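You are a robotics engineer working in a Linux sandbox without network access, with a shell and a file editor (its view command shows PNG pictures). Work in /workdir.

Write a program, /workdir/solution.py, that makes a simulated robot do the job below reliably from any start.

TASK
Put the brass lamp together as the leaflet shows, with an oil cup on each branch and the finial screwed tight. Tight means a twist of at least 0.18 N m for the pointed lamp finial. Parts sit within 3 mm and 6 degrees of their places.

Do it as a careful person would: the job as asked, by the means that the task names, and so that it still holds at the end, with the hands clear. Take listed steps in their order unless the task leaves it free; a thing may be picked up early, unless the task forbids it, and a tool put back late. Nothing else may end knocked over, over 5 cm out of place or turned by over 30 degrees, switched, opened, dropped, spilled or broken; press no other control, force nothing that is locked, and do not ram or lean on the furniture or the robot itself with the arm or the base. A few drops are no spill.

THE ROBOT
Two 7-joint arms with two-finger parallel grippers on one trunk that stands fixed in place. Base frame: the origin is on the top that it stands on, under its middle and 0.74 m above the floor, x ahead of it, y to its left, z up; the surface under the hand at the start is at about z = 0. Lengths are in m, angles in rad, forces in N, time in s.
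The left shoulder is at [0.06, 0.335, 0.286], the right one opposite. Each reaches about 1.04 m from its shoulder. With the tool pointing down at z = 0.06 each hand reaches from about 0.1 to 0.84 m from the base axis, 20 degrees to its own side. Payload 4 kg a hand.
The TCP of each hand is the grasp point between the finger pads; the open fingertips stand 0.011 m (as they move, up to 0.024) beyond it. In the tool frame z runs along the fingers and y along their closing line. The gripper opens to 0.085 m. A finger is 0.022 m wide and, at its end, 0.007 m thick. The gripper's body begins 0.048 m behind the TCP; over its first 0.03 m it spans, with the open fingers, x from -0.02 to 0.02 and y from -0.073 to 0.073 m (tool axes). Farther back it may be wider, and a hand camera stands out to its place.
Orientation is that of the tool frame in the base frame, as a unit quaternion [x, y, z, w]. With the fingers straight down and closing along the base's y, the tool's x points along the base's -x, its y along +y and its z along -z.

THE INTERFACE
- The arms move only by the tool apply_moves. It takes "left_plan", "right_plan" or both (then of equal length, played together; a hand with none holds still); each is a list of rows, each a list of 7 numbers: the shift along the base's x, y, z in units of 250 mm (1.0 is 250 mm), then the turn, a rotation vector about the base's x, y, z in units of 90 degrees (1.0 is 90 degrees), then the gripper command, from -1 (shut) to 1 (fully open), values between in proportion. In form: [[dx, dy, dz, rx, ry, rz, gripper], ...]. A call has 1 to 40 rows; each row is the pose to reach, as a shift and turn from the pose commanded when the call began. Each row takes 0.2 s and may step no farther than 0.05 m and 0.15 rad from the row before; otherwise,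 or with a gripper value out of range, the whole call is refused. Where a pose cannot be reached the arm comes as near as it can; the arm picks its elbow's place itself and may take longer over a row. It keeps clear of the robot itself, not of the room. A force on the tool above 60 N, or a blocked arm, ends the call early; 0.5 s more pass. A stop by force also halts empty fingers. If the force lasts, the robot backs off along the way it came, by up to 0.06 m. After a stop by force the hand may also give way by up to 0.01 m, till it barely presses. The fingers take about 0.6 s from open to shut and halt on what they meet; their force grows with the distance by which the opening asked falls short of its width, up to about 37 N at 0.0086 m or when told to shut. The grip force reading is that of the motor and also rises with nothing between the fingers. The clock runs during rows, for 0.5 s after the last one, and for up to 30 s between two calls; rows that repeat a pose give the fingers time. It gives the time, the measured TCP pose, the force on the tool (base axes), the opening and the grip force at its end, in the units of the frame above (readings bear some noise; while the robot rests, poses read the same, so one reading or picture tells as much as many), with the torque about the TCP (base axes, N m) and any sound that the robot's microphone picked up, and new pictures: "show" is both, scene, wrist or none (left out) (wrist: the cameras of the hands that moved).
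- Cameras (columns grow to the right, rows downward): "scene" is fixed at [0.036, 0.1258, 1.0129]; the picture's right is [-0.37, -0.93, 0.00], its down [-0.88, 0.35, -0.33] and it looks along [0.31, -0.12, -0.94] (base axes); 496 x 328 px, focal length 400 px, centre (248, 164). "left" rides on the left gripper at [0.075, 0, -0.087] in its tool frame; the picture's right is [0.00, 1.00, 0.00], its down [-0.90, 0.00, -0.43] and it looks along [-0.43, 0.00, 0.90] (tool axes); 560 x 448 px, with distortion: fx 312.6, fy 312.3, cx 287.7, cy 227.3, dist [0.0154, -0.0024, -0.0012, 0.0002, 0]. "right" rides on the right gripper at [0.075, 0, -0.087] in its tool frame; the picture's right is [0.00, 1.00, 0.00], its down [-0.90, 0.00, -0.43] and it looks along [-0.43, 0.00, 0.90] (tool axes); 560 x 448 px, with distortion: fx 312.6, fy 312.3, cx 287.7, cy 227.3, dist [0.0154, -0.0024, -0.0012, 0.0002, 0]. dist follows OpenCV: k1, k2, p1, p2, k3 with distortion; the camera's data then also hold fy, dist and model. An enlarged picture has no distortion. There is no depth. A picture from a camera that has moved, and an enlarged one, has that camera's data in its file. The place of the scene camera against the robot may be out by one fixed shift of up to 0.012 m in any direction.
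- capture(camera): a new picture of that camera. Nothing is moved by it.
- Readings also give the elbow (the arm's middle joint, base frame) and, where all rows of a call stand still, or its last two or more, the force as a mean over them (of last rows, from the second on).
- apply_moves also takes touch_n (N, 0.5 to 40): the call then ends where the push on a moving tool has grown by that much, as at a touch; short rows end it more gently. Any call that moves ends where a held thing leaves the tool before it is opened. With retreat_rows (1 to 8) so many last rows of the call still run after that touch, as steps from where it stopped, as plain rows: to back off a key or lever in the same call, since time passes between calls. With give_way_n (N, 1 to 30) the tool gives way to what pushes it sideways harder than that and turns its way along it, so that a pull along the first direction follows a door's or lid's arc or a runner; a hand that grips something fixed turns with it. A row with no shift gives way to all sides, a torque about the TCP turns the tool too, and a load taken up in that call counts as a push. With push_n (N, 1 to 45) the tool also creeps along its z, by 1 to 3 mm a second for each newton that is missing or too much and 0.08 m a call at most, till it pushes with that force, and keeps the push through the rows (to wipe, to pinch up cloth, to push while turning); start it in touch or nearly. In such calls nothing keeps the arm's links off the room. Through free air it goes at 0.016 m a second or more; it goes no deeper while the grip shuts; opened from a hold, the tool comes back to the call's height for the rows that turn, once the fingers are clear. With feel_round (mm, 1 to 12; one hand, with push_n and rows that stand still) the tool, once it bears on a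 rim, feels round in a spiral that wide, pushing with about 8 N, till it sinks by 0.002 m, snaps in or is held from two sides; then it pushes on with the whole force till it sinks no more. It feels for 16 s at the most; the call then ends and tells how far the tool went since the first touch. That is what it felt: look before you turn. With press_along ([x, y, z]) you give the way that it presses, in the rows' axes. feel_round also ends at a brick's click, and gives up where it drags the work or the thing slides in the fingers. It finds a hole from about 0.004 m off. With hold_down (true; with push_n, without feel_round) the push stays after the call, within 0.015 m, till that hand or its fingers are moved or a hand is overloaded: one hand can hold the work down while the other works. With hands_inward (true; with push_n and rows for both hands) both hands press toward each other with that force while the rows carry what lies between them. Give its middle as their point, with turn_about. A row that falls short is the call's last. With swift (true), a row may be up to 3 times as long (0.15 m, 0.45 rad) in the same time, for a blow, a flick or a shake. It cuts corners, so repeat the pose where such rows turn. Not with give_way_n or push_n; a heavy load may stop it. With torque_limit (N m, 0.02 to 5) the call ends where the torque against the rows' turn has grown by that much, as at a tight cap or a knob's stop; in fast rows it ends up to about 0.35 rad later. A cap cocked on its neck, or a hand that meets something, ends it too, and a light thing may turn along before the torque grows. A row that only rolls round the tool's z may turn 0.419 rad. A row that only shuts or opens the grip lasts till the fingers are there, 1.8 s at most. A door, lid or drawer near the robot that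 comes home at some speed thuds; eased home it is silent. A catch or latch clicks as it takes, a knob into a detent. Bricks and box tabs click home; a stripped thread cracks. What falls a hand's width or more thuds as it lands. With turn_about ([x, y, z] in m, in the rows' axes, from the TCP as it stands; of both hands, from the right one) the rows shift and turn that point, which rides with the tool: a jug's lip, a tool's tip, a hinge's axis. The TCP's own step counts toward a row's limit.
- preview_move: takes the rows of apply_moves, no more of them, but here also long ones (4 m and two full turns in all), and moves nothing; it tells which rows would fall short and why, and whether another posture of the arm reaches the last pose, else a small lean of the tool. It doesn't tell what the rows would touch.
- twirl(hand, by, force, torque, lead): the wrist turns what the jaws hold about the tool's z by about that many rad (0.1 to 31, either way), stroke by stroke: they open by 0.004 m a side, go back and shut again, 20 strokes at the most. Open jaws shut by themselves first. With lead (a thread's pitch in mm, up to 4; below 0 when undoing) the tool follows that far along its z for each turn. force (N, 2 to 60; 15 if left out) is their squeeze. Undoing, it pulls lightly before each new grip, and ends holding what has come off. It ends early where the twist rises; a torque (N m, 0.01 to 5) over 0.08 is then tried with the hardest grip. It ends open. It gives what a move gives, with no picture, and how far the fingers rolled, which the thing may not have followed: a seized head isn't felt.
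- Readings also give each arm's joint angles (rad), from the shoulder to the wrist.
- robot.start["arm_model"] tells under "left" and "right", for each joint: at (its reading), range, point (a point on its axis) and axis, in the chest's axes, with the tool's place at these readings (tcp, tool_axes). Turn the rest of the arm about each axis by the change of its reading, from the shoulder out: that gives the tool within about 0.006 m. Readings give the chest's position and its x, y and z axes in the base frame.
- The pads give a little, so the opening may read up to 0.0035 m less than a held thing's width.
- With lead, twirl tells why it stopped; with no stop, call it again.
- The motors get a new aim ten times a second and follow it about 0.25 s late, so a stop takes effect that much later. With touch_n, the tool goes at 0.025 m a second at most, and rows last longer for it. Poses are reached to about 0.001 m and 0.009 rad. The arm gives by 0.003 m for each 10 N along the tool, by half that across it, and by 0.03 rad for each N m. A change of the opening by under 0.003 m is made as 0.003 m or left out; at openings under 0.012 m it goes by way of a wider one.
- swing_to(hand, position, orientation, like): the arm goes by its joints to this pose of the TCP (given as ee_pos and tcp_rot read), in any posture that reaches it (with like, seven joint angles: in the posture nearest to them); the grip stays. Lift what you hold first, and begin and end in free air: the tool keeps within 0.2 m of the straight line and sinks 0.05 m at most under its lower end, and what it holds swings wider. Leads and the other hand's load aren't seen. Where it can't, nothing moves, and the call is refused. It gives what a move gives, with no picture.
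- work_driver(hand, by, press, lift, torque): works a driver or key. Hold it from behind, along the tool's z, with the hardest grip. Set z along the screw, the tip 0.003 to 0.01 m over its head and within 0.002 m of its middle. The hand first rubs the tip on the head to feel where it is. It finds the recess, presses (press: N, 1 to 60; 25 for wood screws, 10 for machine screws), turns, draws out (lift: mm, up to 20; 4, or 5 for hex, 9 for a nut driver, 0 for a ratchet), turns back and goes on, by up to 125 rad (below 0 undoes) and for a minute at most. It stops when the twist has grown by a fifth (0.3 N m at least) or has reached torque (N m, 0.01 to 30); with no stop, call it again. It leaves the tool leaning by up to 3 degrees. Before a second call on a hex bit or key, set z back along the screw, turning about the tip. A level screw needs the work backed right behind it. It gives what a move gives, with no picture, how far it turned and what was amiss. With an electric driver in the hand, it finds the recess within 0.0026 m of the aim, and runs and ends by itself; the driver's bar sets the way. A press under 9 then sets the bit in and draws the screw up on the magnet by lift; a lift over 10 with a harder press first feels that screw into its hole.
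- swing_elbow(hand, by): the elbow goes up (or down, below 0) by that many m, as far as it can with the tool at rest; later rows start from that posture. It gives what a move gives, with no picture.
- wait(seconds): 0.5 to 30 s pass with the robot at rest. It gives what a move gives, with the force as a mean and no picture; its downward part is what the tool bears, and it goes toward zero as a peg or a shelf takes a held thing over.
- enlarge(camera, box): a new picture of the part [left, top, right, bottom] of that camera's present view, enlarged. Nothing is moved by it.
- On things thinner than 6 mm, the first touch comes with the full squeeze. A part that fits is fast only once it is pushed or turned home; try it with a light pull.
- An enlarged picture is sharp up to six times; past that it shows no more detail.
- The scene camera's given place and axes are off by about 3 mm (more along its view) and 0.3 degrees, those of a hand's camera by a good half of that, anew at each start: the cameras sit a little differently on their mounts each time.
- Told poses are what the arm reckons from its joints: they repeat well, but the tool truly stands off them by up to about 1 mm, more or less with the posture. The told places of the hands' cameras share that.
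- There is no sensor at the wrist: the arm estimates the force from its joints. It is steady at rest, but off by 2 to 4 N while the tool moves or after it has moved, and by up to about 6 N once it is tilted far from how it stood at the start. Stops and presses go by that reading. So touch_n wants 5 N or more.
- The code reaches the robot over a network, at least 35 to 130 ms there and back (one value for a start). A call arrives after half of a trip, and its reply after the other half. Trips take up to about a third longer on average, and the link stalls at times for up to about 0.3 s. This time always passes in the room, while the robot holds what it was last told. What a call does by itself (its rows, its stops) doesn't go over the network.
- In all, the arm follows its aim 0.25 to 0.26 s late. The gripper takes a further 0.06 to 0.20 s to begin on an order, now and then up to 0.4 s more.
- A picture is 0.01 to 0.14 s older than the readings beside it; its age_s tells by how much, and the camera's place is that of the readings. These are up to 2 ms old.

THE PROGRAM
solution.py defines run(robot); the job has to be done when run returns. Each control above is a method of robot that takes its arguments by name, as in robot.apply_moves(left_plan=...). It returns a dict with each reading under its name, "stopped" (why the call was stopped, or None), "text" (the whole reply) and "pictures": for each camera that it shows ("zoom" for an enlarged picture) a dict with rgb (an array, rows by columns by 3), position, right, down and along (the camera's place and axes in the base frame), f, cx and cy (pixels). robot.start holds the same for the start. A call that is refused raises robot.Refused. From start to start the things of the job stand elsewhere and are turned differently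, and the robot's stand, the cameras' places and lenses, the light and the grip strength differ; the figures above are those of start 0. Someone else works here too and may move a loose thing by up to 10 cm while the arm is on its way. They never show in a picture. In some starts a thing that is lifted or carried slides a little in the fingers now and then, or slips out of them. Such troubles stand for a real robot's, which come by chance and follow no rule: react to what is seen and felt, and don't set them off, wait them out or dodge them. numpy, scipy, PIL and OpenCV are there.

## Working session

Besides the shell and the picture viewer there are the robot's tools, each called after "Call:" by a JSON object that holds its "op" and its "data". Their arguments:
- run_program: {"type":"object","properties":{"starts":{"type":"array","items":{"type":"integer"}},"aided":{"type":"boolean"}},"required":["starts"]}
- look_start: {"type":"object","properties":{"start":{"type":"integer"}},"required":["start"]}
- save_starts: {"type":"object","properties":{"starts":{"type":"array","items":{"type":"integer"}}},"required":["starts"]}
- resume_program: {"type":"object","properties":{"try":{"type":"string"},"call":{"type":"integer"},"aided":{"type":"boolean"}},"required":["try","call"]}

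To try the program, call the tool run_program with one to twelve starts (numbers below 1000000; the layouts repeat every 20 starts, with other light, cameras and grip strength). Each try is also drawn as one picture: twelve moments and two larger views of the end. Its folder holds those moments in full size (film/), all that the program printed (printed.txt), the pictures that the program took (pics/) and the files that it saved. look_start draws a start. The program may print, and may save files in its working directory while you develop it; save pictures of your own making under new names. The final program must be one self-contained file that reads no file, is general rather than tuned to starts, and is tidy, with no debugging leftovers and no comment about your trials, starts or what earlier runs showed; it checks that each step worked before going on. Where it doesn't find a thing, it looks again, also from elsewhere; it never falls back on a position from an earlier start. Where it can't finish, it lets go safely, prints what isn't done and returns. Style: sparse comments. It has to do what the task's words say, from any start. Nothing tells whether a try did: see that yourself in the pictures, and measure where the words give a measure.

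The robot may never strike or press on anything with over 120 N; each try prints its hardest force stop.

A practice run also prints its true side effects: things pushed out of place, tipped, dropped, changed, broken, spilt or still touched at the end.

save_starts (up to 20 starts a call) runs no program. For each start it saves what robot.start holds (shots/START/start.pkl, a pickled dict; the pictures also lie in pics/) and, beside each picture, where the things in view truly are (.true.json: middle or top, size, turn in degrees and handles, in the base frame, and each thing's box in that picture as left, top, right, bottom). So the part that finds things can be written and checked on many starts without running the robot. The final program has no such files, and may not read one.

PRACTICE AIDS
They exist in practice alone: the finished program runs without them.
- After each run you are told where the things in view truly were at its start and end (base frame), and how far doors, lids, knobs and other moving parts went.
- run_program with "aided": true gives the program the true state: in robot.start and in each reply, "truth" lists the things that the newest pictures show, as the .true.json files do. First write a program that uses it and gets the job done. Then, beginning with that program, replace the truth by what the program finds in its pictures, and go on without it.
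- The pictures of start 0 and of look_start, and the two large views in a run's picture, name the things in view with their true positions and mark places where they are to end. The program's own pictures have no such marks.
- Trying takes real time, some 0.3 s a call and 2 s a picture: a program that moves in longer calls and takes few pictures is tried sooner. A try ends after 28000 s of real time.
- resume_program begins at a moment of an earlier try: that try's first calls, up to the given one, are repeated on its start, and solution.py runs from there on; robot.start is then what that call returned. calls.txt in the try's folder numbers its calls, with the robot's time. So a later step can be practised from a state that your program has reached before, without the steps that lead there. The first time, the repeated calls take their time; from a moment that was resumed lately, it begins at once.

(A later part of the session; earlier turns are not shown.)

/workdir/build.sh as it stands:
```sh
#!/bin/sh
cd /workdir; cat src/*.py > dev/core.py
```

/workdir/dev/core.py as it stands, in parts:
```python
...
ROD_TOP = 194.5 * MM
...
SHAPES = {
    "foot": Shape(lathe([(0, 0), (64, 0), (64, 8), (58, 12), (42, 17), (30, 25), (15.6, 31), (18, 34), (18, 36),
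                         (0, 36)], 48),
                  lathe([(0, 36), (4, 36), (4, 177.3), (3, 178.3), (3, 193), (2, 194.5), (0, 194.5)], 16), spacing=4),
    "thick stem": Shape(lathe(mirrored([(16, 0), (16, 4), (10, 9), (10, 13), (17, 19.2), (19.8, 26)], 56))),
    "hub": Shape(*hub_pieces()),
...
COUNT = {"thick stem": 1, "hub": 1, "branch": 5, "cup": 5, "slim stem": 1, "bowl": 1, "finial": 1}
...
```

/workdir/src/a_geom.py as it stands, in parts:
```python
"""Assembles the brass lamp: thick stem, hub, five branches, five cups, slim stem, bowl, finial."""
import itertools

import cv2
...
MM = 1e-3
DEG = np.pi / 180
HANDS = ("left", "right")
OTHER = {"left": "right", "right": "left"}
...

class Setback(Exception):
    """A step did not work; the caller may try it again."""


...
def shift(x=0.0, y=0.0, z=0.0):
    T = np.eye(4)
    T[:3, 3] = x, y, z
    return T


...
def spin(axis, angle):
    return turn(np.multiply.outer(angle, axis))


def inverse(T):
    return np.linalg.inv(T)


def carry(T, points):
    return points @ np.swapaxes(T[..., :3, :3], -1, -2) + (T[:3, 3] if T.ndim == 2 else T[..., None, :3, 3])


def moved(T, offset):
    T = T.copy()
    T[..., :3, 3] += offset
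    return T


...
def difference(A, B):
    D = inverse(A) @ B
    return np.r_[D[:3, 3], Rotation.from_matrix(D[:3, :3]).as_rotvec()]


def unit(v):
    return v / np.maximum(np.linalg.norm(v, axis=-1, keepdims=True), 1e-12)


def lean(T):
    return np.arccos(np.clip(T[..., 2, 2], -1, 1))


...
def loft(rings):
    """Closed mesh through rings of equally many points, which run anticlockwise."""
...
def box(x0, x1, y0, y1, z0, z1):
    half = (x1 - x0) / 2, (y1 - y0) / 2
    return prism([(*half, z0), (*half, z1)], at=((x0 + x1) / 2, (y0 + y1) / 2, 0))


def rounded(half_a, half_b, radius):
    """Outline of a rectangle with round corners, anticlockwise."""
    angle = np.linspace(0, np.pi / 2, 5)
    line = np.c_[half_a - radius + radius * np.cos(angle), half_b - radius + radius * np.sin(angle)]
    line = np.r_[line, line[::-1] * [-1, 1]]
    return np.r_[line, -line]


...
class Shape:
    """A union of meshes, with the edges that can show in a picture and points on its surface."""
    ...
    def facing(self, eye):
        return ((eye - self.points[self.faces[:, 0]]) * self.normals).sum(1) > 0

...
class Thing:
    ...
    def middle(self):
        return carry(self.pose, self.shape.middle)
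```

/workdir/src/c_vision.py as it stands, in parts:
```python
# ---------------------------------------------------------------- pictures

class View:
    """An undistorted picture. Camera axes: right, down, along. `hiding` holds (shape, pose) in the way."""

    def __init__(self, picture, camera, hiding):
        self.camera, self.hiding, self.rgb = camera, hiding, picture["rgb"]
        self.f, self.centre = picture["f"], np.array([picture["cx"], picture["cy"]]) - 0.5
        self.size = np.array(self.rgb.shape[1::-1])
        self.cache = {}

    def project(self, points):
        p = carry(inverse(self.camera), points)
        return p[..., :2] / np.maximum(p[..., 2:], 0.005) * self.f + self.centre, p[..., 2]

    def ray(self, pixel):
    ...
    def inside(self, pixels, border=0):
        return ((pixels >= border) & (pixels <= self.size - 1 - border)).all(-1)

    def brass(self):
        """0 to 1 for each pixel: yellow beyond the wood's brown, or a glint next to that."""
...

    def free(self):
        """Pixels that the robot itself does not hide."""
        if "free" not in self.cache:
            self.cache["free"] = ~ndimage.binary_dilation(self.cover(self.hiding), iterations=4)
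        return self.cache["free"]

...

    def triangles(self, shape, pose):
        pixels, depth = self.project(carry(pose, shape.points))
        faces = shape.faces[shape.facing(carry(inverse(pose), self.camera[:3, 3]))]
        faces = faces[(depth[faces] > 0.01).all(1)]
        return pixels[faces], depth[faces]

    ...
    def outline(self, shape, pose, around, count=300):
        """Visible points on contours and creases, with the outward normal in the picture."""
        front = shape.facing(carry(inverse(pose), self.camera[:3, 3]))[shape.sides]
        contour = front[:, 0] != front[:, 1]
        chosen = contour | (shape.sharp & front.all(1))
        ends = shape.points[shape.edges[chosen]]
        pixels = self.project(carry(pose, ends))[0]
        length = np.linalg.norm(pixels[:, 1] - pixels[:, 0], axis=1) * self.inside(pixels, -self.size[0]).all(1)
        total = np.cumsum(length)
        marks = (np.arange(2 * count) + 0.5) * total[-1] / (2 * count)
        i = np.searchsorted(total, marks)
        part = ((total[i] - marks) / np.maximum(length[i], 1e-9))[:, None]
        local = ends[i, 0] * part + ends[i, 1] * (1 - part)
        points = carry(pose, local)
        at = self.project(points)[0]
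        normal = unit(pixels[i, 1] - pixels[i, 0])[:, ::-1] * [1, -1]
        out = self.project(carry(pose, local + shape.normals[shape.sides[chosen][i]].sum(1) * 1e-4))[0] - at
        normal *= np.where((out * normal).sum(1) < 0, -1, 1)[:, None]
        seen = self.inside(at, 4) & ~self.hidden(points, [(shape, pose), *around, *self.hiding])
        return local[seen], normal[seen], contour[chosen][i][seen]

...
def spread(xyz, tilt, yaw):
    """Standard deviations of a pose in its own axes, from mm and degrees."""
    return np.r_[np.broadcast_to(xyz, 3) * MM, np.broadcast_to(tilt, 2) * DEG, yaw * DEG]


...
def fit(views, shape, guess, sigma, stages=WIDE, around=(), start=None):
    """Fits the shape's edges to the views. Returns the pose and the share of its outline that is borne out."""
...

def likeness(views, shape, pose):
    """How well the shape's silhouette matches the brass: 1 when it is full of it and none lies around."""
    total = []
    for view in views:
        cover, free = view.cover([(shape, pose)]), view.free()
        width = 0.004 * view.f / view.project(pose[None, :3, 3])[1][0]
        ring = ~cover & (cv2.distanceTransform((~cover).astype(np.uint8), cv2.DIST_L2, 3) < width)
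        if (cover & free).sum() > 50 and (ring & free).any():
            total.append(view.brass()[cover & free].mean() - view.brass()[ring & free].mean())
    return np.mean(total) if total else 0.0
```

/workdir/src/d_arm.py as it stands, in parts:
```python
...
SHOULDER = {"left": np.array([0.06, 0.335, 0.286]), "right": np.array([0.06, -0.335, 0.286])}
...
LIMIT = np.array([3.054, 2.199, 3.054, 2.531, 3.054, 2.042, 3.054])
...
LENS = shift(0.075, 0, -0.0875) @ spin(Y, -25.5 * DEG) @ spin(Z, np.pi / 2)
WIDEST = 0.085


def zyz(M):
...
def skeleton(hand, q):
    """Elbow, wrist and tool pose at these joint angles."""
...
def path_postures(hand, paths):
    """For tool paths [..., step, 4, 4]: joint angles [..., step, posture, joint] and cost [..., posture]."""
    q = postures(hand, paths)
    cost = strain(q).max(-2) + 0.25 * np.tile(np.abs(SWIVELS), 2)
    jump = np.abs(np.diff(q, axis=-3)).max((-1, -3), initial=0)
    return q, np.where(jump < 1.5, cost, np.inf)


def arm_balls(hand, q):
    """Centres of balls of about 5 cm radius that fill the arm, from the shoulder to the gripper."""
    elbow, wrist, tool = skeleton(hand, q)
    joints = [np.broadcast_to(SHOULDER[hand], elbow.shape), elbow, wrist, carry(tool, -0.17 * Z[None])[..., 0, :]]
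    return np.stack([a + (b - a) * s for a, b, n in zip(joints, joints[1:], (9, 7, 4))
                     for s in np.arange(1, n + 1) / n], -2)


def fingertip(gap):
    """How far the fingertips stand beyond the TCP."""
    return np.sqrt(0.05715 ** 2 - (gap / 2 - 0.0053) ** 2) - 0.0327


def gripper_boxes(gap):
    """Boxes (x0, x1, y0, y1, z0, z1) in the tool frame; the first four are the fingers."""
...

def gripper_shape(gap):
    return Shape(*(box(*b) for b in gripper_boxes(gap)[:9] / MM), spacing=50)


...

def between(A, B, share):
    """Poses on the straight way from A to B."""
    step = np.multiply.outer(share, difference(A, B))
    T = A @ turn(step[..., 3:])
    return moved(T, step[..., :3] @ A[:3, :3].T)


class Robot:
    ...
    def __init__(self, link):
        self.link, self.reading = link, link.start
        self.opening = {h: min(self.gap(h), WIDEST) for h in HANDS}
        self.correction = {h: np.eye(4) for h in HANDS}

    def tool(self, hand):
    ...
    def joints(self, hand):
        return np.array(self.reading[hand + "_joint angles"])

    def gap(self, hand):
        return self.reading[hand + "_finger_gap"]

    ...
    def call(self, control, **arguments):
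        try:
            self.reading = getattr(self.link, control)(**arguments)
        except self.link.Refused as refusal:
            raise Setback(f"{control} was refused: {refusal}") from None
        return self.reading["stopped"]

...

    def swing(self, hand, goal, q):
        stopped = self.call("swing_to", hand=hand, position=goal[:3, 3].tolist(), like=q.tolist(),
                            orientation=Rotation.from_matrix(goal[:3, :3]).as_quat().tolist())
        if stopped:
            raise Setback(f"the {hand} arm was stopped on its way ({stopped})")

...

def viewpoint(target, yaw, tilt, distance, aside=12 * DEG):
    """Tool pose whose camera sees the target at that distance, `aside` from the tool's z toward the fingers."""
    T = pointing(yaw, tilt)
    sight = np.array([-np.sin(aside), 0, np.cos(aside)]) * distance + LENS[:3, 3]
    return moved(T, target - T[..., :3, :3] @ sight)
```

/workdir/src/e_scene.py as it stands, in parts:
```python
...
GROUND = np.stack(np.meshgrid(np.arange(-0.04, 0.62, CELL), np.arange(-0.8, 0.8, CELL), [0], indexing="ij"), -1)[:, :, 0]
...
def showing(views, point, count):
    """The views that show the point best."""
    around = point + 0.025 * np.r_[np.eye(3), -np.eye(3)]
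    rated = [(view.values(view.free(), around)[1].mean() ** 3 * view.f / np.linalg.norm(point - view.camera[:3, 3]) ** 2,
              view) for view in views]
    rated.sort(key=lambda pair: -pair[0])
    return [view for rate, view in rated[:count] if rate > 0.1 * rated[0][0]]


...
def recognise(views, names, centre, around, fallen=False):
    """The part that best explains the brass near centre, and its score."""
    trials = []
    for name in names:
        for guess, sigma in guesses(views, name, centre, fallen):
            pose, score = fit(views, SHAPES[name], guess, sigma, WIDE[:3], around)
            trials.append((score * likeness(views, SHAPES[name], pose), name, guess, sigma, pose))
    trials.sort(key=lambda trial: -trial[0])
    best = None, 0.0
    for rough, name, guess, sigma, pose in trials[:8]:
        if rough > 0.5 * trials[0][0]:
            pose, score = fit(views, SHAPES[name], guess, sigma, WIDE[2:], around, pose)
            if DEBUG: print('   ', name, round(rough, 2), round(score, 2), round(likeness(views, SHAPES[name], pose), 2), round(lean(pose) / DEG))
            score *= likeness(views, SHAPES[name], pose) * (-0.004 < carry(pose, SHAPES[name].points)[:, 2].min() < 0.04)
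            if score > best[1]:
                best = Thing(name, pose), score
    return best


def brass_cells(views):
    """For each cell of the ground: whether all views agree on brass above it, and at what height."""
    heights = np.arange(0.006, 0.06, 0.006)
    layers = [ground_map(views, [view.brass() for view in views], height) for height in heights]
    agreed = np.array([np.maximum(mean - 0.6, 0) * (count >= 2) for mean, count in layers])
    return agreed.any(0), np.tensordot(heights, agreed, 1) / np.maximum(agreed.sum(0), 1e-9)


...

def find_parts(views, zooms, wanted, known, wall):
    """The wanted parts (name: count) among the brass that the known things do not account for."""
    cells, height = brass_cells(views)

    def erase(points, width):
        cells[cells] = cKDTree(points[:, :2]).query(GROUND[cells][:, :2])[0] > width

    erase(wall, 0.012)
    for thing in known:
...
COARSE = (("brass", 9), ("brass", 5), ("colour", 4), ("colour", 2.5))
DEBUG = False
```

View /workdir/tmp/a.png

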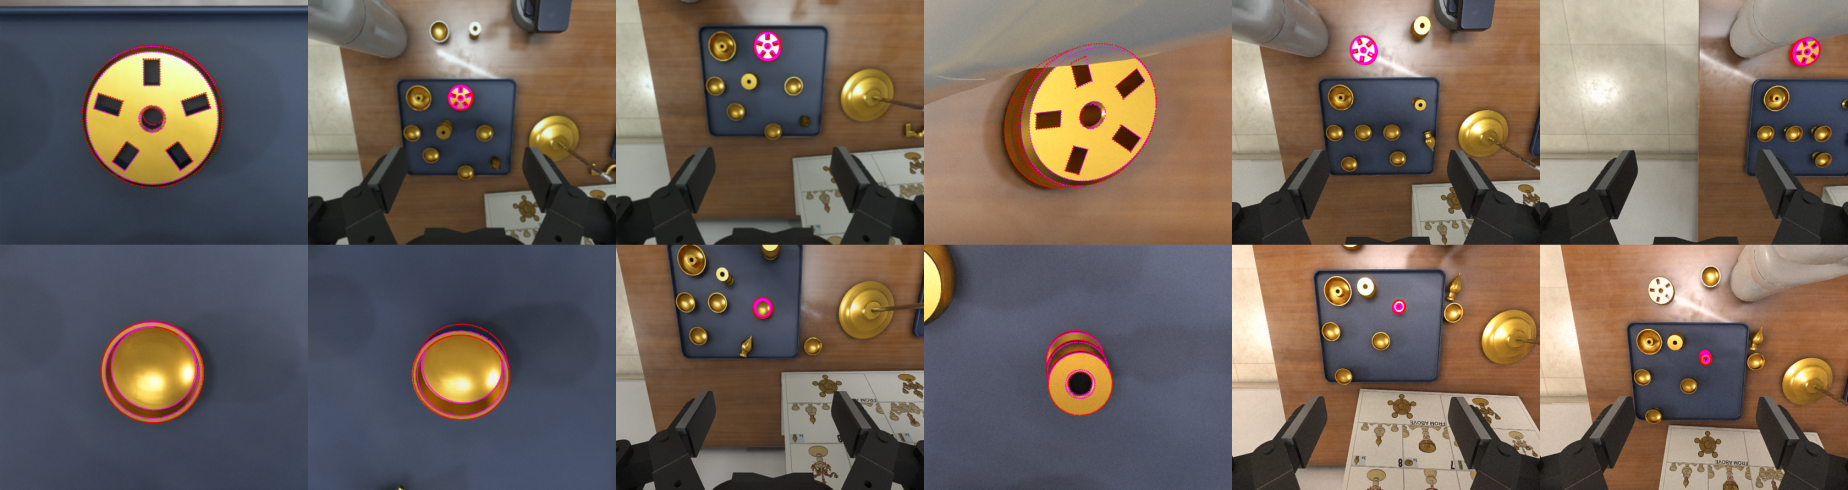

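```bash
cd /workdir
python - <<'E'
s=open('src/c_vision.py').read()
s=s.replace('''    """An undistorted picture. Camera axes: right, down, along. `hiding` holds (shape, pose) in the way."""

    def __init__(self, picture, camera, hiding):
        self.camera, self.hiding, self.rgb = camera, hiding, picture["rgb"]
''','''    """An undistorted picture. `hiding` holds the grippers as (shape, pose), `balls` the rest of the robot."""

    def __init__(self, picture, camera, hiding=(), balls=()):
        self.camera, self.hiding, self.balls, self.rgb = camera, list(hiding), balls, picture["rgb"]
''')
i=s.index('    def free(self)'); j=s.index('    def triangles')
s=s[:i]+'''    def range(self):
        """For each pixel, how far the view is free of the robot itself."""
        if "range" not in self.cache:
            free = np.full(self.size[::-1], 9, np.float32)
            for centre in sorted(self.balls, key=lambda c: -np.linalg.norm(c - self.camera[:3, 3])):
                pixels, depth = self.project(centre + BALL)
                if depth.min() > 0.01:
                    cv2.fillConvexPoly(free, cv2.convexHull(pixels.astype(np.int32)), float(depth.mean()))
            self.cache["range"] = free, np.where(ndimage.binary_dilation(self.cover(self.hiding), iterations=4), 0, free)
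        return self.cache["range"]

    def values(self, image, points, grippers=True):
        """The image at these points of the room, and whether each is in sight."""
        pixels, depth = self.project(points)
        column, row = np.clip(np.round(pixels), 0, self.size - 1).astype(int).T
        return image[row, column], self.inside(pixels, 3) & (depth < self.range()[grippers][row, column])

'''+s[j:]
s=s.replace("seen = self.inside(at, 4) & ~self.hidden","seen = self.values(self.rgb, points, False)[1] & ~self.hidden")
i=s.index('def likeness')
s=s[:i]+'''def likeness(views, shape, pose, around=()):
    """How well the shape's silhouette matches the brass: 1 when it is full of it and none lies around."""
    total = []
    for view in views:
        depth = view.project(pose[None, :3, 3])[1][0]
        cover, free = view.cover([(shape, pose)]), view.range()[1] > depth
        ring = ~cover & (cv2.distanceTransform((~cover).astype(np.uint8), cv2.DIST_L2, 3) < 0.004 * view.f / depth)
        ring &= free & ~view.cover([thing for thing in around if "tray" not in thing.name])
        if (cover & free).sum() > 50 and ring.any():
            total.append(view.brass()[cover & free].mean() - view.brass()[ring].mean())
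    return np.mean(total) if total else 0.0
'''
s=s.replace('''# ---------------------------------------------------------------- pictures
''','''# ---------------------------------------------------------------- pictures

LIMB = 0.05
BALL = 1.1 * LIMB * unit(np.random.default_rng(0).normal(size=(120, 3)))

''')
open('src/c_vision.py','w').write(s)

s=open('src/d_arm.py').read()
s=s.replace('''WIDEST = 0.085
''','''WIDEST = 0.085
POSTS = np.array([[x, y, z] for x, y, top in [(0, 0, 1), *SHOULDER.values()] for z in np.arange(0.02, top + 0.03, 0.03)])
''')
i=s.index('def gripper_shape'); j=s.index('def between')
s=s[:i]+'''@functools.lru_cache(maxsize=200)
def gripper_shape(gap):
    return Shape(*(box(*b) for b in gripper_boxes(gap)[:9] / MM), spacing=50)


def pad_shape(gap):
    """The finger pads of the open gripper, in the axes of its camera."""
    line = np.array([(x, z if z > 0 else -26.6) for x, z in rounded(11, 10.85, 4.8)[[*range(10), 10, 19]]])
    pieces = []
    for side, layer in itertools.product((1, -1), ((0, 1.55), (1.55, 6.58))):
        near, far = sorted(side * (gap / 2 / MM + y) for y in layer)
        points, faces = loft([np.c_[line[:, 0] * size, np.full(len(line), y), line[:, 1] * size]
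                              for size, y in ((0, far), (1, far), (1, near), (0, near))])
        pieces.append((carry(inverse(LENS), points * MM) / MM, faces))
    return Shape(*pieces)


@functools.lru_cache(maxsize=200)
def gripper_cloud(gap, spacing):
    clouds = []
    for b in gripper_boxes(gap):
        ticks = [np.linspace(a, c, int((c - a) / spacing) + 2) for a, c in b.reshape(3, 2)]
        grid = np.stack(np.meshgrid(*ticks), -1).reshape(-1, 3)
        clouds.append(grid[((grid == b[::2]) | (grid == b[1::2])).any(1)])
    return np.vstack(clouds)


def gripper_room(tools, gap, cloud):
    """The gripper's least distance from the cloud over these tool poses, up to 15 mm."""
    solid = gripper_boxes(gap)
    low, high, room = solid[:, ::2], solid[:, 1::2], 0.015
    for back in inverse(np.reshape(tools, (-1, 4, 4))):
        local = carry(back, cloud)
        local = local[((local > low.min(0) - room) & (local < high.max(0) + room)).all(1)]
        for a, b in zip(low, high):
            out = np.maximum(a - local, local - b)
            out = out[out.max(1, initial=-1) < room]
            room = (np.linalg.norm(np.maximum(out, 0), axis=1) + np.minimum(out.max(1), 0)).min(initial=room)
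        if room < 0:
            break
    return room


def gripper_height(tools, gap):
    """Height of the gripper's lowest point, with the fingertips' round corners."""
    solid = gripper_boxes(gap)
    solid[:2] += np.array([1, -1, 0, 0, 0, -1]) * 0.004
    low = carry(tools, (solid[:, ::2] + solid[:, 1::2]) / 2)[..., 2]
    low -= np.abs(tools[..., 2, :3]) @ (solid[:, 1::2] - solid[:, ::2]).T / 2
    low[..., :2] -= 0.004 * np.hypot(tools[..., 2, 0], tools[..., 2, 2])[..., None]
    return low.min(-1)


'''+s[j:]
s=s.replace('''        self.correction = {h: np.eye(4) for h in HANDS}
''','''        self.mount = {h: LENS for h in HANDS}
        self.lens = link.start["pictures"]
''')
i=s.index('    def swing(self'); j=s.index('def viewpoint')
s=s[:i]+'''    def swing(self, hand, q):
        """Goes to these joint angles in pieces short enough to stay on the straight way there."""
        start = self.joints(hand)
        count = int(np.abs(q - start).max() / 0.8) + 1
        for piece in np.linspace(start, q, count + 1)[1:]:
            goal = skeleton(hand, piece)[2]
            stopped = self.call("swing_to", hand=hand, position=goal[:3, 3].tolist(), like=piece.tolist(),
                                orientation=Rotation.from_matrix(goal[:3, :3]).as_quat().tolist())
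            if stopped:
                raise Setback(f"the {hand} arm was stopped on its way ({stopped})")

    def enlarge(self, hand, frame=None):
        frame = (0, 0, *self.lens[hand]["rgb"].shape[1::-1]) if frame is None else frame
        picture = self.link.enlarge(camera=hand, box=[int(v) for v in frame])["pictures"]["zoom"]
        near = [h for h in HANDS if np.linalg.norm(self.tool(h)[:3, 3] - self.tool(hand)[:3, 3]) < 0.45]
        balls = np.vstack([POSTS, arm_balls(hand, self.joints(hand))[:-4], arm_balls(OTHER[hand], self.joints(OTHER[hand]))])
        return View(picture, self.tool(hand) @ self.mount[hand],
                    [(gripper_shape(round(self.gap(h), 4)), self.tool(h)) for h in near], balls)

    def look(self, hand, points, margin=0.008):
        """An enlarged picture of the points."""
        p, lens = carry(inverse(self.tool(hand) @ self.mount[hand]), points), self.lens[hand]
        size = np.array(lens["rgb"].shape[1::-1])
        pixels = p[:, :2] / np.maximum(p[:, 2:], 0.01) * lens["f"] + [lens["cx"], lens["cy"]]
        pad = margin * lens["f"] / max(p[:, 2].mean(), 0.05)
        low, high = np.clip([pixels.min(0) - pad, pixels.max(0) + pad], 0, size)
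        half = size / 2 * np.clip(((high - low) / size).max(), 1 / 6, 1)
        centre = np.clip((low + high) / 2, half, size - half)
        return self.enlarge(hand, [*(centre - half), *(centre + half)])

    def calibrate(self, hand):
        """Finds how the camera sits on its mount from the edges of its own open finger pads."""
        corners = np.array([[11, 42, 11], [-11, 42, 11], [11, 49, -27], [-11, 42, -15]]) * MM
        views = [self.look(hand, carry(self.tool(hand), corners * [1, side, 1]), 0.004) for side in (1, -1)]
        for view in views:
            view.camera, view.hiding, view.balls = np.eye(4), [], []
        pads, stages = pad_shape(self.gap(hand)), [("colour", reach) for reach in (3, 2, 1.2, 0.8, 0.5, 0.3)]
        pose, score = max((fit(views, pads, np.eye(4), spread([1.5, 1.5, 3], 0.2, 0.2), stages, start=shift(x, y, z))
                           for x, y, z in MM * np.array(list(itertools.product([-1.5, 1.5], [-1.5, 1.5], [-3, 0, 3])))),
                          key=lambda result: result[1])
        log("calibrate", hand, score, difference(np.eye(4), inverse(pose)) * 1000)
        if score < 0.45:
            raise Setback(f"the {hand} camera does not see its fingers")
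        self.mount[hand] = LENS @ inverse(pose)


'''+s[j:]
s=s.replace('''def viewpoint(target, yaw, tilt, distance, aside=12 * DEG):''','''def viewpoint(target, yaw, tilt, distance, aside):''')
open('src/d_arm.py','w').write(s)

s=open('src/a_geom.py').read()
s=s.replace("import itertools\n","import collections\nimport functools\nimport itertools\n")
s=s.replace('''class Setback''','''def log(*a): pass


class Setback''')
open('src/a_geom.py','w').write(s)

s=open('src/e_scene.py').read()
s=s.replace("view.values(view.free(), around)","view.values(view.rgb, around)")
s=s.replace("likeness(views, SHAPES[name], pose)","likeness(views, SHAPES[name], pose, around)")
s=s.replace("            if DEBUG: print('   ', name, round(rough, 2), round(score, 2), round(likeness(views, SHAPES[name], pose, around), 2), round(lean(pose) / DEG))\n","").replace("DEBUG = False\n","")
i=s.index('def find_parts')
s=s[:i]+'''def find_clumps(views, known, wall):
    """Points on each patch of brass that the known things do not account for, the largest first."""
    cells, height = brass_cells(views)
    taken = np.vstack([wall] + [thing.cloud() for thing in known if "tray" not in thing.name])
    cells[cells] = cKDTree(taken[:, :2]).query(GROUND[cells][:, :2])[0] > 0.01
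    labels, count = ndimage.label(ndimage.binary_dilation(cells))
    clumps = [(GROUND + height[..., None] * Z)[cells & (labels == k + 1)] for k in range(count)]
    return sorted((clump for clump in clumps if 8 <= len(clump) < 700), key=len, reverse=True)


def name_clump(views, clump, names, known):
    """The parts in a clump, with their scores."""
    found = []
    while len(clump) >= 8:
        around = [thing for thing in known + [thing for thing, _ in found]
                  if np.linalg.norm(thing.middle() - clump.mean(0)) < thing.shape.radius + 0.1]
        along = (clump - clump.mean(0)) @ np.linalg.svd(clump - clump.mean(0), full_matrices=False)[2][:2].T
        pieces = [clump, *(clump[side * along[:, k] >= 0] for k in (0, 1) for side in (1, -1))]
        best = None, 0.0
        for piece, fallen in [(clump, False), (clump, True), *((piece, False) for piece in pieces[1:] if len(clump) > 90)]:
            best = max(best, recognise(views, names, piece.mean(0), around, fallen), key=lambda pair: pair[1])
            if best[1] > SURE:
                break
        log("clump", len(clump), clump.mean(0), best[0] and best[0].name, best[1])
        if best[1] < DOUBTFUL:
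            break
        found.append(best)
        left = cKDTree(best[0].cloud()[:, :2]).query(clump[:, :2])[0] > 0.01
        if left.all() or left.sum() < 20:
            break
        clump = clump[left]
    return found


SURE, DOUBTFUL = 0.42, 0.18
COARSE = (("brass", 9), ("brass", 5), ("colour", 4), ("colour", 2.5))
'''
open('src/e_scene.py','w').write(s)
E
cat > src/f_plan.py <<'E'

# ---------------------------------------------------------------- grasps and ways

Grasp = collections.namedtuple("Grasp", "tool width cost fits")
Plan = collections.namedtuple("Plan", "cost hand path joints opening choice")


def pinches(name, point, closing, width, depths, cost, fits=()):
    """Grasps across `point` from all round the closing line. Those whose lean is within `fits` can fit the part."""
    grasps, own = [], SHAPES[name].cloud
    for sign in (1, -1) if name == "branch" else (1,):
        y = sign * unit(np.array(closing, float))
        z = unit(-Z + y * y[2]) if abs(y[2]) < 0.5 else Y
        base = shift(*np.array(point) * MM)
        base[:3, :3] = np.c_[np.cross(y, z), y, z]
        for angle, depth in itertools.product(range(-180, 180, 10), depths):
            tool = base @ spin(Y, angle * DEG) @ shift(z=depth * MM - fingertip(width * MM))
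            if gripper_room(tool, (width + 3) * MM, own) > 0:
                grasps.append(Grasp(tool, width * MM, cost + 0.1 * (depths[0] - depth),
                                    bool(fits) and fits[0] <= angle * sign <= fits[1]))
    return grasps


@functools.lru_cache(maxsize=None)
def grasps_for(name):
    table = {
        "thick stem": [((0, 0, 54), Y, 32, [10], 0, (-50, 50)), ((0, 0, 28), Y, 39.6, [10], 0.5, (-60, 60))],
        "hub": [((0, 0, 15.5), Y, 58, [7, 5], 0, (-50, 50))],
        "branch": [((6, 0, 7), Y, 9.4, [4.5, 3], 0, (-30, 30)), ((66, 0, 23.5), X, 6, [7, 4], 0.3),
                   ((61.5, 0, 3.5), (0.26, 0, 1), 35.5, [8, 5, 3], 0.3), ((0, 0, -12.5), X, 10, [5, 2], 0.6)],
        "cup": [((0, 0, 26), Y, 40.8, [10], 0, (-50, 50)), ((0, 0, 1), Y, 22.4, [6], 0.5)],
        "slim stem": [((0, 0, 48), Y, 24, [10], 0, (-50, 50)), ((0, 0, 25), Y, 24.4, [8], 0.2, (-60, 60))],
        "bowl": [((0, 0, 19), Y, 59.2, [8], 0, (-50, 50)), ((0, 0, 16), Y, 18, [6], 0.6, (-10, 10))],
        "finial": [((0, 0, 25), Y, 28.5, [9], 0, (0, 0)), ((0, 0, 5), Y, 21, [7], 0.3)],
    }
    return [grasp for entry in table[name] for grasp in pinches(name, *entry)]


def symmetries(name):
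    return np.eye(4)[None] if name == "branch" else spin(Z, np.arange(0, 360, 15) * DEG)


def level(vectors):
    return unit(vectors * [1, 1, 0])


def pick_paths(tools):
    """Two poses to look from, then the way in between the fingers' own planes."""
    y = tools[..., :3, 1]
    up = unit(Z - y * y[..., 2:] - 0.5 * tools[..., :3, 2] * (np.abs(y[..., 2:]) > 0.2))
    side = level(y + 1e-3 * tools[..., :3, 0])
    side = side * np.where(side[..., 1:2] * tools[..., 1:2, 3] > 0, -1, 1)
    offsets = [0.08 * up + 0.03 * Z + 0.05 * side, 0.08 * up, 0.045 * up, 0.02 * up, 0 * up]
    return np.stack([moved(tools, offset) for offset in offsets], -3)


def place_paths(tools, bottom):
    """Two poses to look from, clear above the rod, then straight down. `bottom` is the load's final lowest point."""
    rise = ROD_TOP + 0.03 - bottom
    back, side = -0.05 * level(tools[..., :3, 0]), 0.04 * level(tools[..., :3, 1])
    offsets = [rise * Z + back + side, rise * Z + back - side, *(rise * share * Z for share in (1, 0.7, 0.4, 0.15, 0))]
    return np.stack([moved(tools, offset) for offset in offsets], -3)


def squeeze(room, least=1 * MM, ample=6 * MM):
    """Cost of having so little room."""
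    return np.where(room < least, np.inf, 2 * np.maximum((ample - room) / (ample - least), 0) ** 2)


class Space:
    """What one arm has to keep clear of: a cloud, the ground and balls of the robot itself."""

    def __init__(self, hand, cloud, ground, balls=()):
        self.hand, self.cloud, self.ground = hand, cloud, ground
        self.tree, self.robot = cKDTree(cloud), cKDTree(np.vstack([POSTS, *balls]))

    def arm_room(self, q):
        balls = arm_balls(self.hand, q)[..., 3:, :]
        room = np.minimum(self.tree.query(balls, distance_upper_bound=0.1)[0], balls[..., 2] - self.ground)
        return np.minimum(room, self.robot.query(balls, distance_upper_bound=0.2)[0] - LIMB).min(-1) - LIMB

    def hand_room(self, tools, points):
        points = carry(tools, points)
        room = np.minimum(self.tree.query(points, distance_upper_bound=0.05)[0], points[..., 2] - self.ground)
        return np.minimum(room, self.robot.query(points, distance_upper_bound=0.1)[0] - LIMB).min(-1)

    def choose(self, paths, costs, openings, near=None, limit=np.inf):
        """The cheapest of the tool paths [option, step] that the arm can follow, or None."""
        best = None
        if not len(paths):
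            return None
        q, table = path_postures(self.hand, paths)
        table = table + np.reshape(costs, (-1, 1))
        if near is not None:
            table = table + 0.1 * np.abs(q[:, 0] - near).max(-1)
        for i in np.argsort(table.min(1)):
            if not table[i].min() < limit:
                break
            cloud = self.cloud[self.tree.query_ball_point(paths[i, -1, :3, 3], 0.2)]
            for more, opening in enumerate(openings[i]):
                extra = 0.3 * more + squeeze(gripper_room(paths[i, :0:-1], opening, cloud))
                if table[i].min() + extra >= limit:
                    continue
                posts = carry(paths[i], gripper_cloud(round(opening, 3), 0.02))
                extra = extra + squeeze(self.robot.query(posts, distance_upper_bound=0.1)[0].min() - LIMB, 0.004, 0.02)
                usable = np.nonzero(table[i] + extra < limit)[0]
                if len(usable):
                    total = table[i, usable] + extra + squeeze(self.arm_room(q[i][:, usable]).min(0), 0.015, 0.05)
                    if total.min() < limit:
                        limit = total.min()
                        best = Plan(limit, self.hand, paths[i], q[i, :, usable[total.argmin()]], opening, i)
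                if extra < 0.3:
                    break
        return best

    def route(self, start, goal, points):
        """Joint angles by which the arm gets to the goal with `points` (tool frame) clear all the way."""
        def room(q):
            return np.minimum(self.arm_room(q), self.hand_room(skeleton(self.hand, q)[2], points))

        ends = np.minimum(room(np.array([start, goal])) - 0.004, 0.035)

        def needed(q):
            return np.minimum(0.035, (ends + 0.08 * np.abs(q[:, None] - [start, goal]).max(2)).min(1))

        def clear(a, b):
            q = np.linspace(a, b, int(np.abs(b - a).max() / 0.05) + 2)
            return all((room(q[k::4]) >= needed(q[k::4])).all() for k in range(min(4, len(q))))

        if clear(start, goal):
            return [goal]
        rng = np.random.default_rng(0)
        for width in (0.25, 0.5, 0.9):
            vias = np.clip(start + rng.uniform(0.1, 0.9, (80, 1)) * (goal - start) + rng.normal(0, width, (80, 7)),
                           0.1 - LIMIT, LIMIT - 0.1)
            vias = vias[(vias[:, 3] > 0.3) & (room(vias) > 0.04)]
            vias = vias[np.argsort(np.abs(vias - start).max(1) + np.abs(vias - goal).max(1))]
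            first, last = [], []
            for via in vias:
                leaves, arrives = clear(start, via), clear(via, goal)
                if leaves and arrives:
                    return [via, goal]
                first, last = first + [via] * leaves, last + [via] * arrives
            for a, b in itertools.product(first[:5], last[:5]):
                if clear(a, b):
                    return [a, b, goal]
        raise Setback(f"the {self.hand} arm finds no free way")
E
./build.sh; cat > tmp/t.py <<'E'
import sys,time; sys.path.insert(0,'/workdir/dev')
from dbg import *
for n in COUNT:
    t=time.time(); G=grasps_for(n); print(n,len(G),sum(g.fits for g in G),round(time.time()-t,2))
G=grasps_for('branch')
import collections
d=collections.defaultdict(list)
for g in G: d[round(g.width*1e3,1),round(g.cost,2)].append(g.tool[:3,2].round(1).tolist()+[g.fits])
for k,v in d.items(): print(k,len(v),[x for x in v[:len(v)//2]] if k[1] in(0,.3,.6) and k!=(6,.6) and k!=(35.5,.6) else '')
print(pad_shape(.085).facing(np.zeros(3)).mean())
E
python tmp/t.py | cut -c1-700
```

```text
thick stem 63 24 0.1
hub 72 22 0.1
branch 432 28 0.84
cup 50 11 0.06
slim stem 65 24 0.07
bowl 43 14 0.1
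finial 57 1 0.06
(9.4, 0.0) 52 [[0.0, 0.0, 1.0, False], [0.2, 0.0, 1.0, False], [0.3, 0.0, 0.9, False], [0.5, 0.0, 0.9, False], [0.6, 0.0, 0.8, False], [0.8, 0.0, 0.6, False], [0.9, 0.0, 0.5, False], [0.9, 0.0, 0.3, False], [1.0, 0.0, 0.2, False], [1.0, 0.0, -0.0, False], [1.0, 0.0, -0.2, False], [0.9, 0.0, -0.3, False], [0.9, 0.0, -0.5, False], [0.8, 0.0, -0.6, False], [0.6, 0.0, -0.8, False], [0.5, 0.0, -0.9, True], [0.3, 0.0, -0.9, True], [0.2, 0.0, -1.0, True], [0.0, 0.0, -1.0, True], [-0.2, 0.0, -1.0, True], [-0.3, 0.0, -0.9, True], [-0.5, 0.0, -0.9, True], [-0.6, 0.0, 0.8, False], [-0.5, 0.0, 0.9, False], [-0.3, 0.0, 0.9, False], [-0.2, 0.0, 1.0, False]]
(9.4, 0.15) 54 
(6.0, 0.3) 18 [[0.0, -1.0, -0.0, False], [0.0, -0.5, -0.9, False], [0.0, -0.3, -0.9, False], [0.0, -0.2, -1.0, False], [0.0, 0.0, -1.0, False], [0.0, 0.2, -1.0, False], [0.0, 0.3, -0.9, False], [0.0, 0.5, -0.9, False], [0.0, 1.0, -0.0, False]]
(6.0, 0.6) 38 
(35.5, 0.3) 62 [[0.0, -1.0, -0.0, False], [0.2, -1.0, -0.0, False], [0.3, -0.9, -0.1, False], [0.5, -0.9, -0.1, False], [0.6, -0.8, -0.2, False], [0.7, -0.6, -0.2, False], [0.8, -0.5, -0.2, False], [0.8, 0.5, -0.2, False], [0.7, 0.6, -0.2, False], [0.6, 0.8, -0.2, False], [0.5, 0.9, -0.1, False], [0.3, 0.9, -0.1, False], [0.2, 1.0, -0.0, False], [0.0, 1.0, 0.0, False], [-0.2, 1.0, 0.0, False], [-0.3, 0.9, 0.1, False], [-0.5, 0.9, 0.1, False], [-0.6, 0.8, 0.2, False], [-0.7, 0.6, 0.2, False], [-0.8, 0.5, 0.2, False], [-0.9, 0.3, 0.2, False], [-1.0, 0.2, 0.2, False], [-1.0, 0.0, 0.3, False], [-1.0, -0.2, 0.2, False], [-0.9, -0.3, 0.2, False], [-0.8, -0.5, 0.2, False], [-0.7, -0.6, 0.2, False],
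(35.5, 0.6) 62 
(35.5, 0.8) 62 
(10.0, 0.6) 42 [[0.0, -0.0, 1.0, False], [0.0, -0.2, 1.0, False], [0.0, -0.3, 0.9, False], [0.0, -0.5, 0.9, False], [0.0, -0.6, 0.8, False], [0.0, -0.8, 0.6, False], [0.0, -0.9, 0.5, False], [0.0, -0.9, 0.3, False], [0.0, -1.0, 0.2, False], [0.0, -1.0, -0.0, False], [0.0, -1.0, -0.2, False], [0.0, 1.0, -0.2, False], [0.0, 1.0, -0.0, False], [0.0, 1.0, 0.2, False], [0.0, 0.9, 0.3, False], [0.0, 0.9, 0.5, False], [0.0, 0.8, 0.6, False], [0.0, 0.6, 0.8, False], [0.0, 0.5, 0.9, False], [0.0, 0.3, 0.9, False], [0.0, 0.2, 1.0, False]]
(10.0, 0.9) 42 
0.4166666666666667
```

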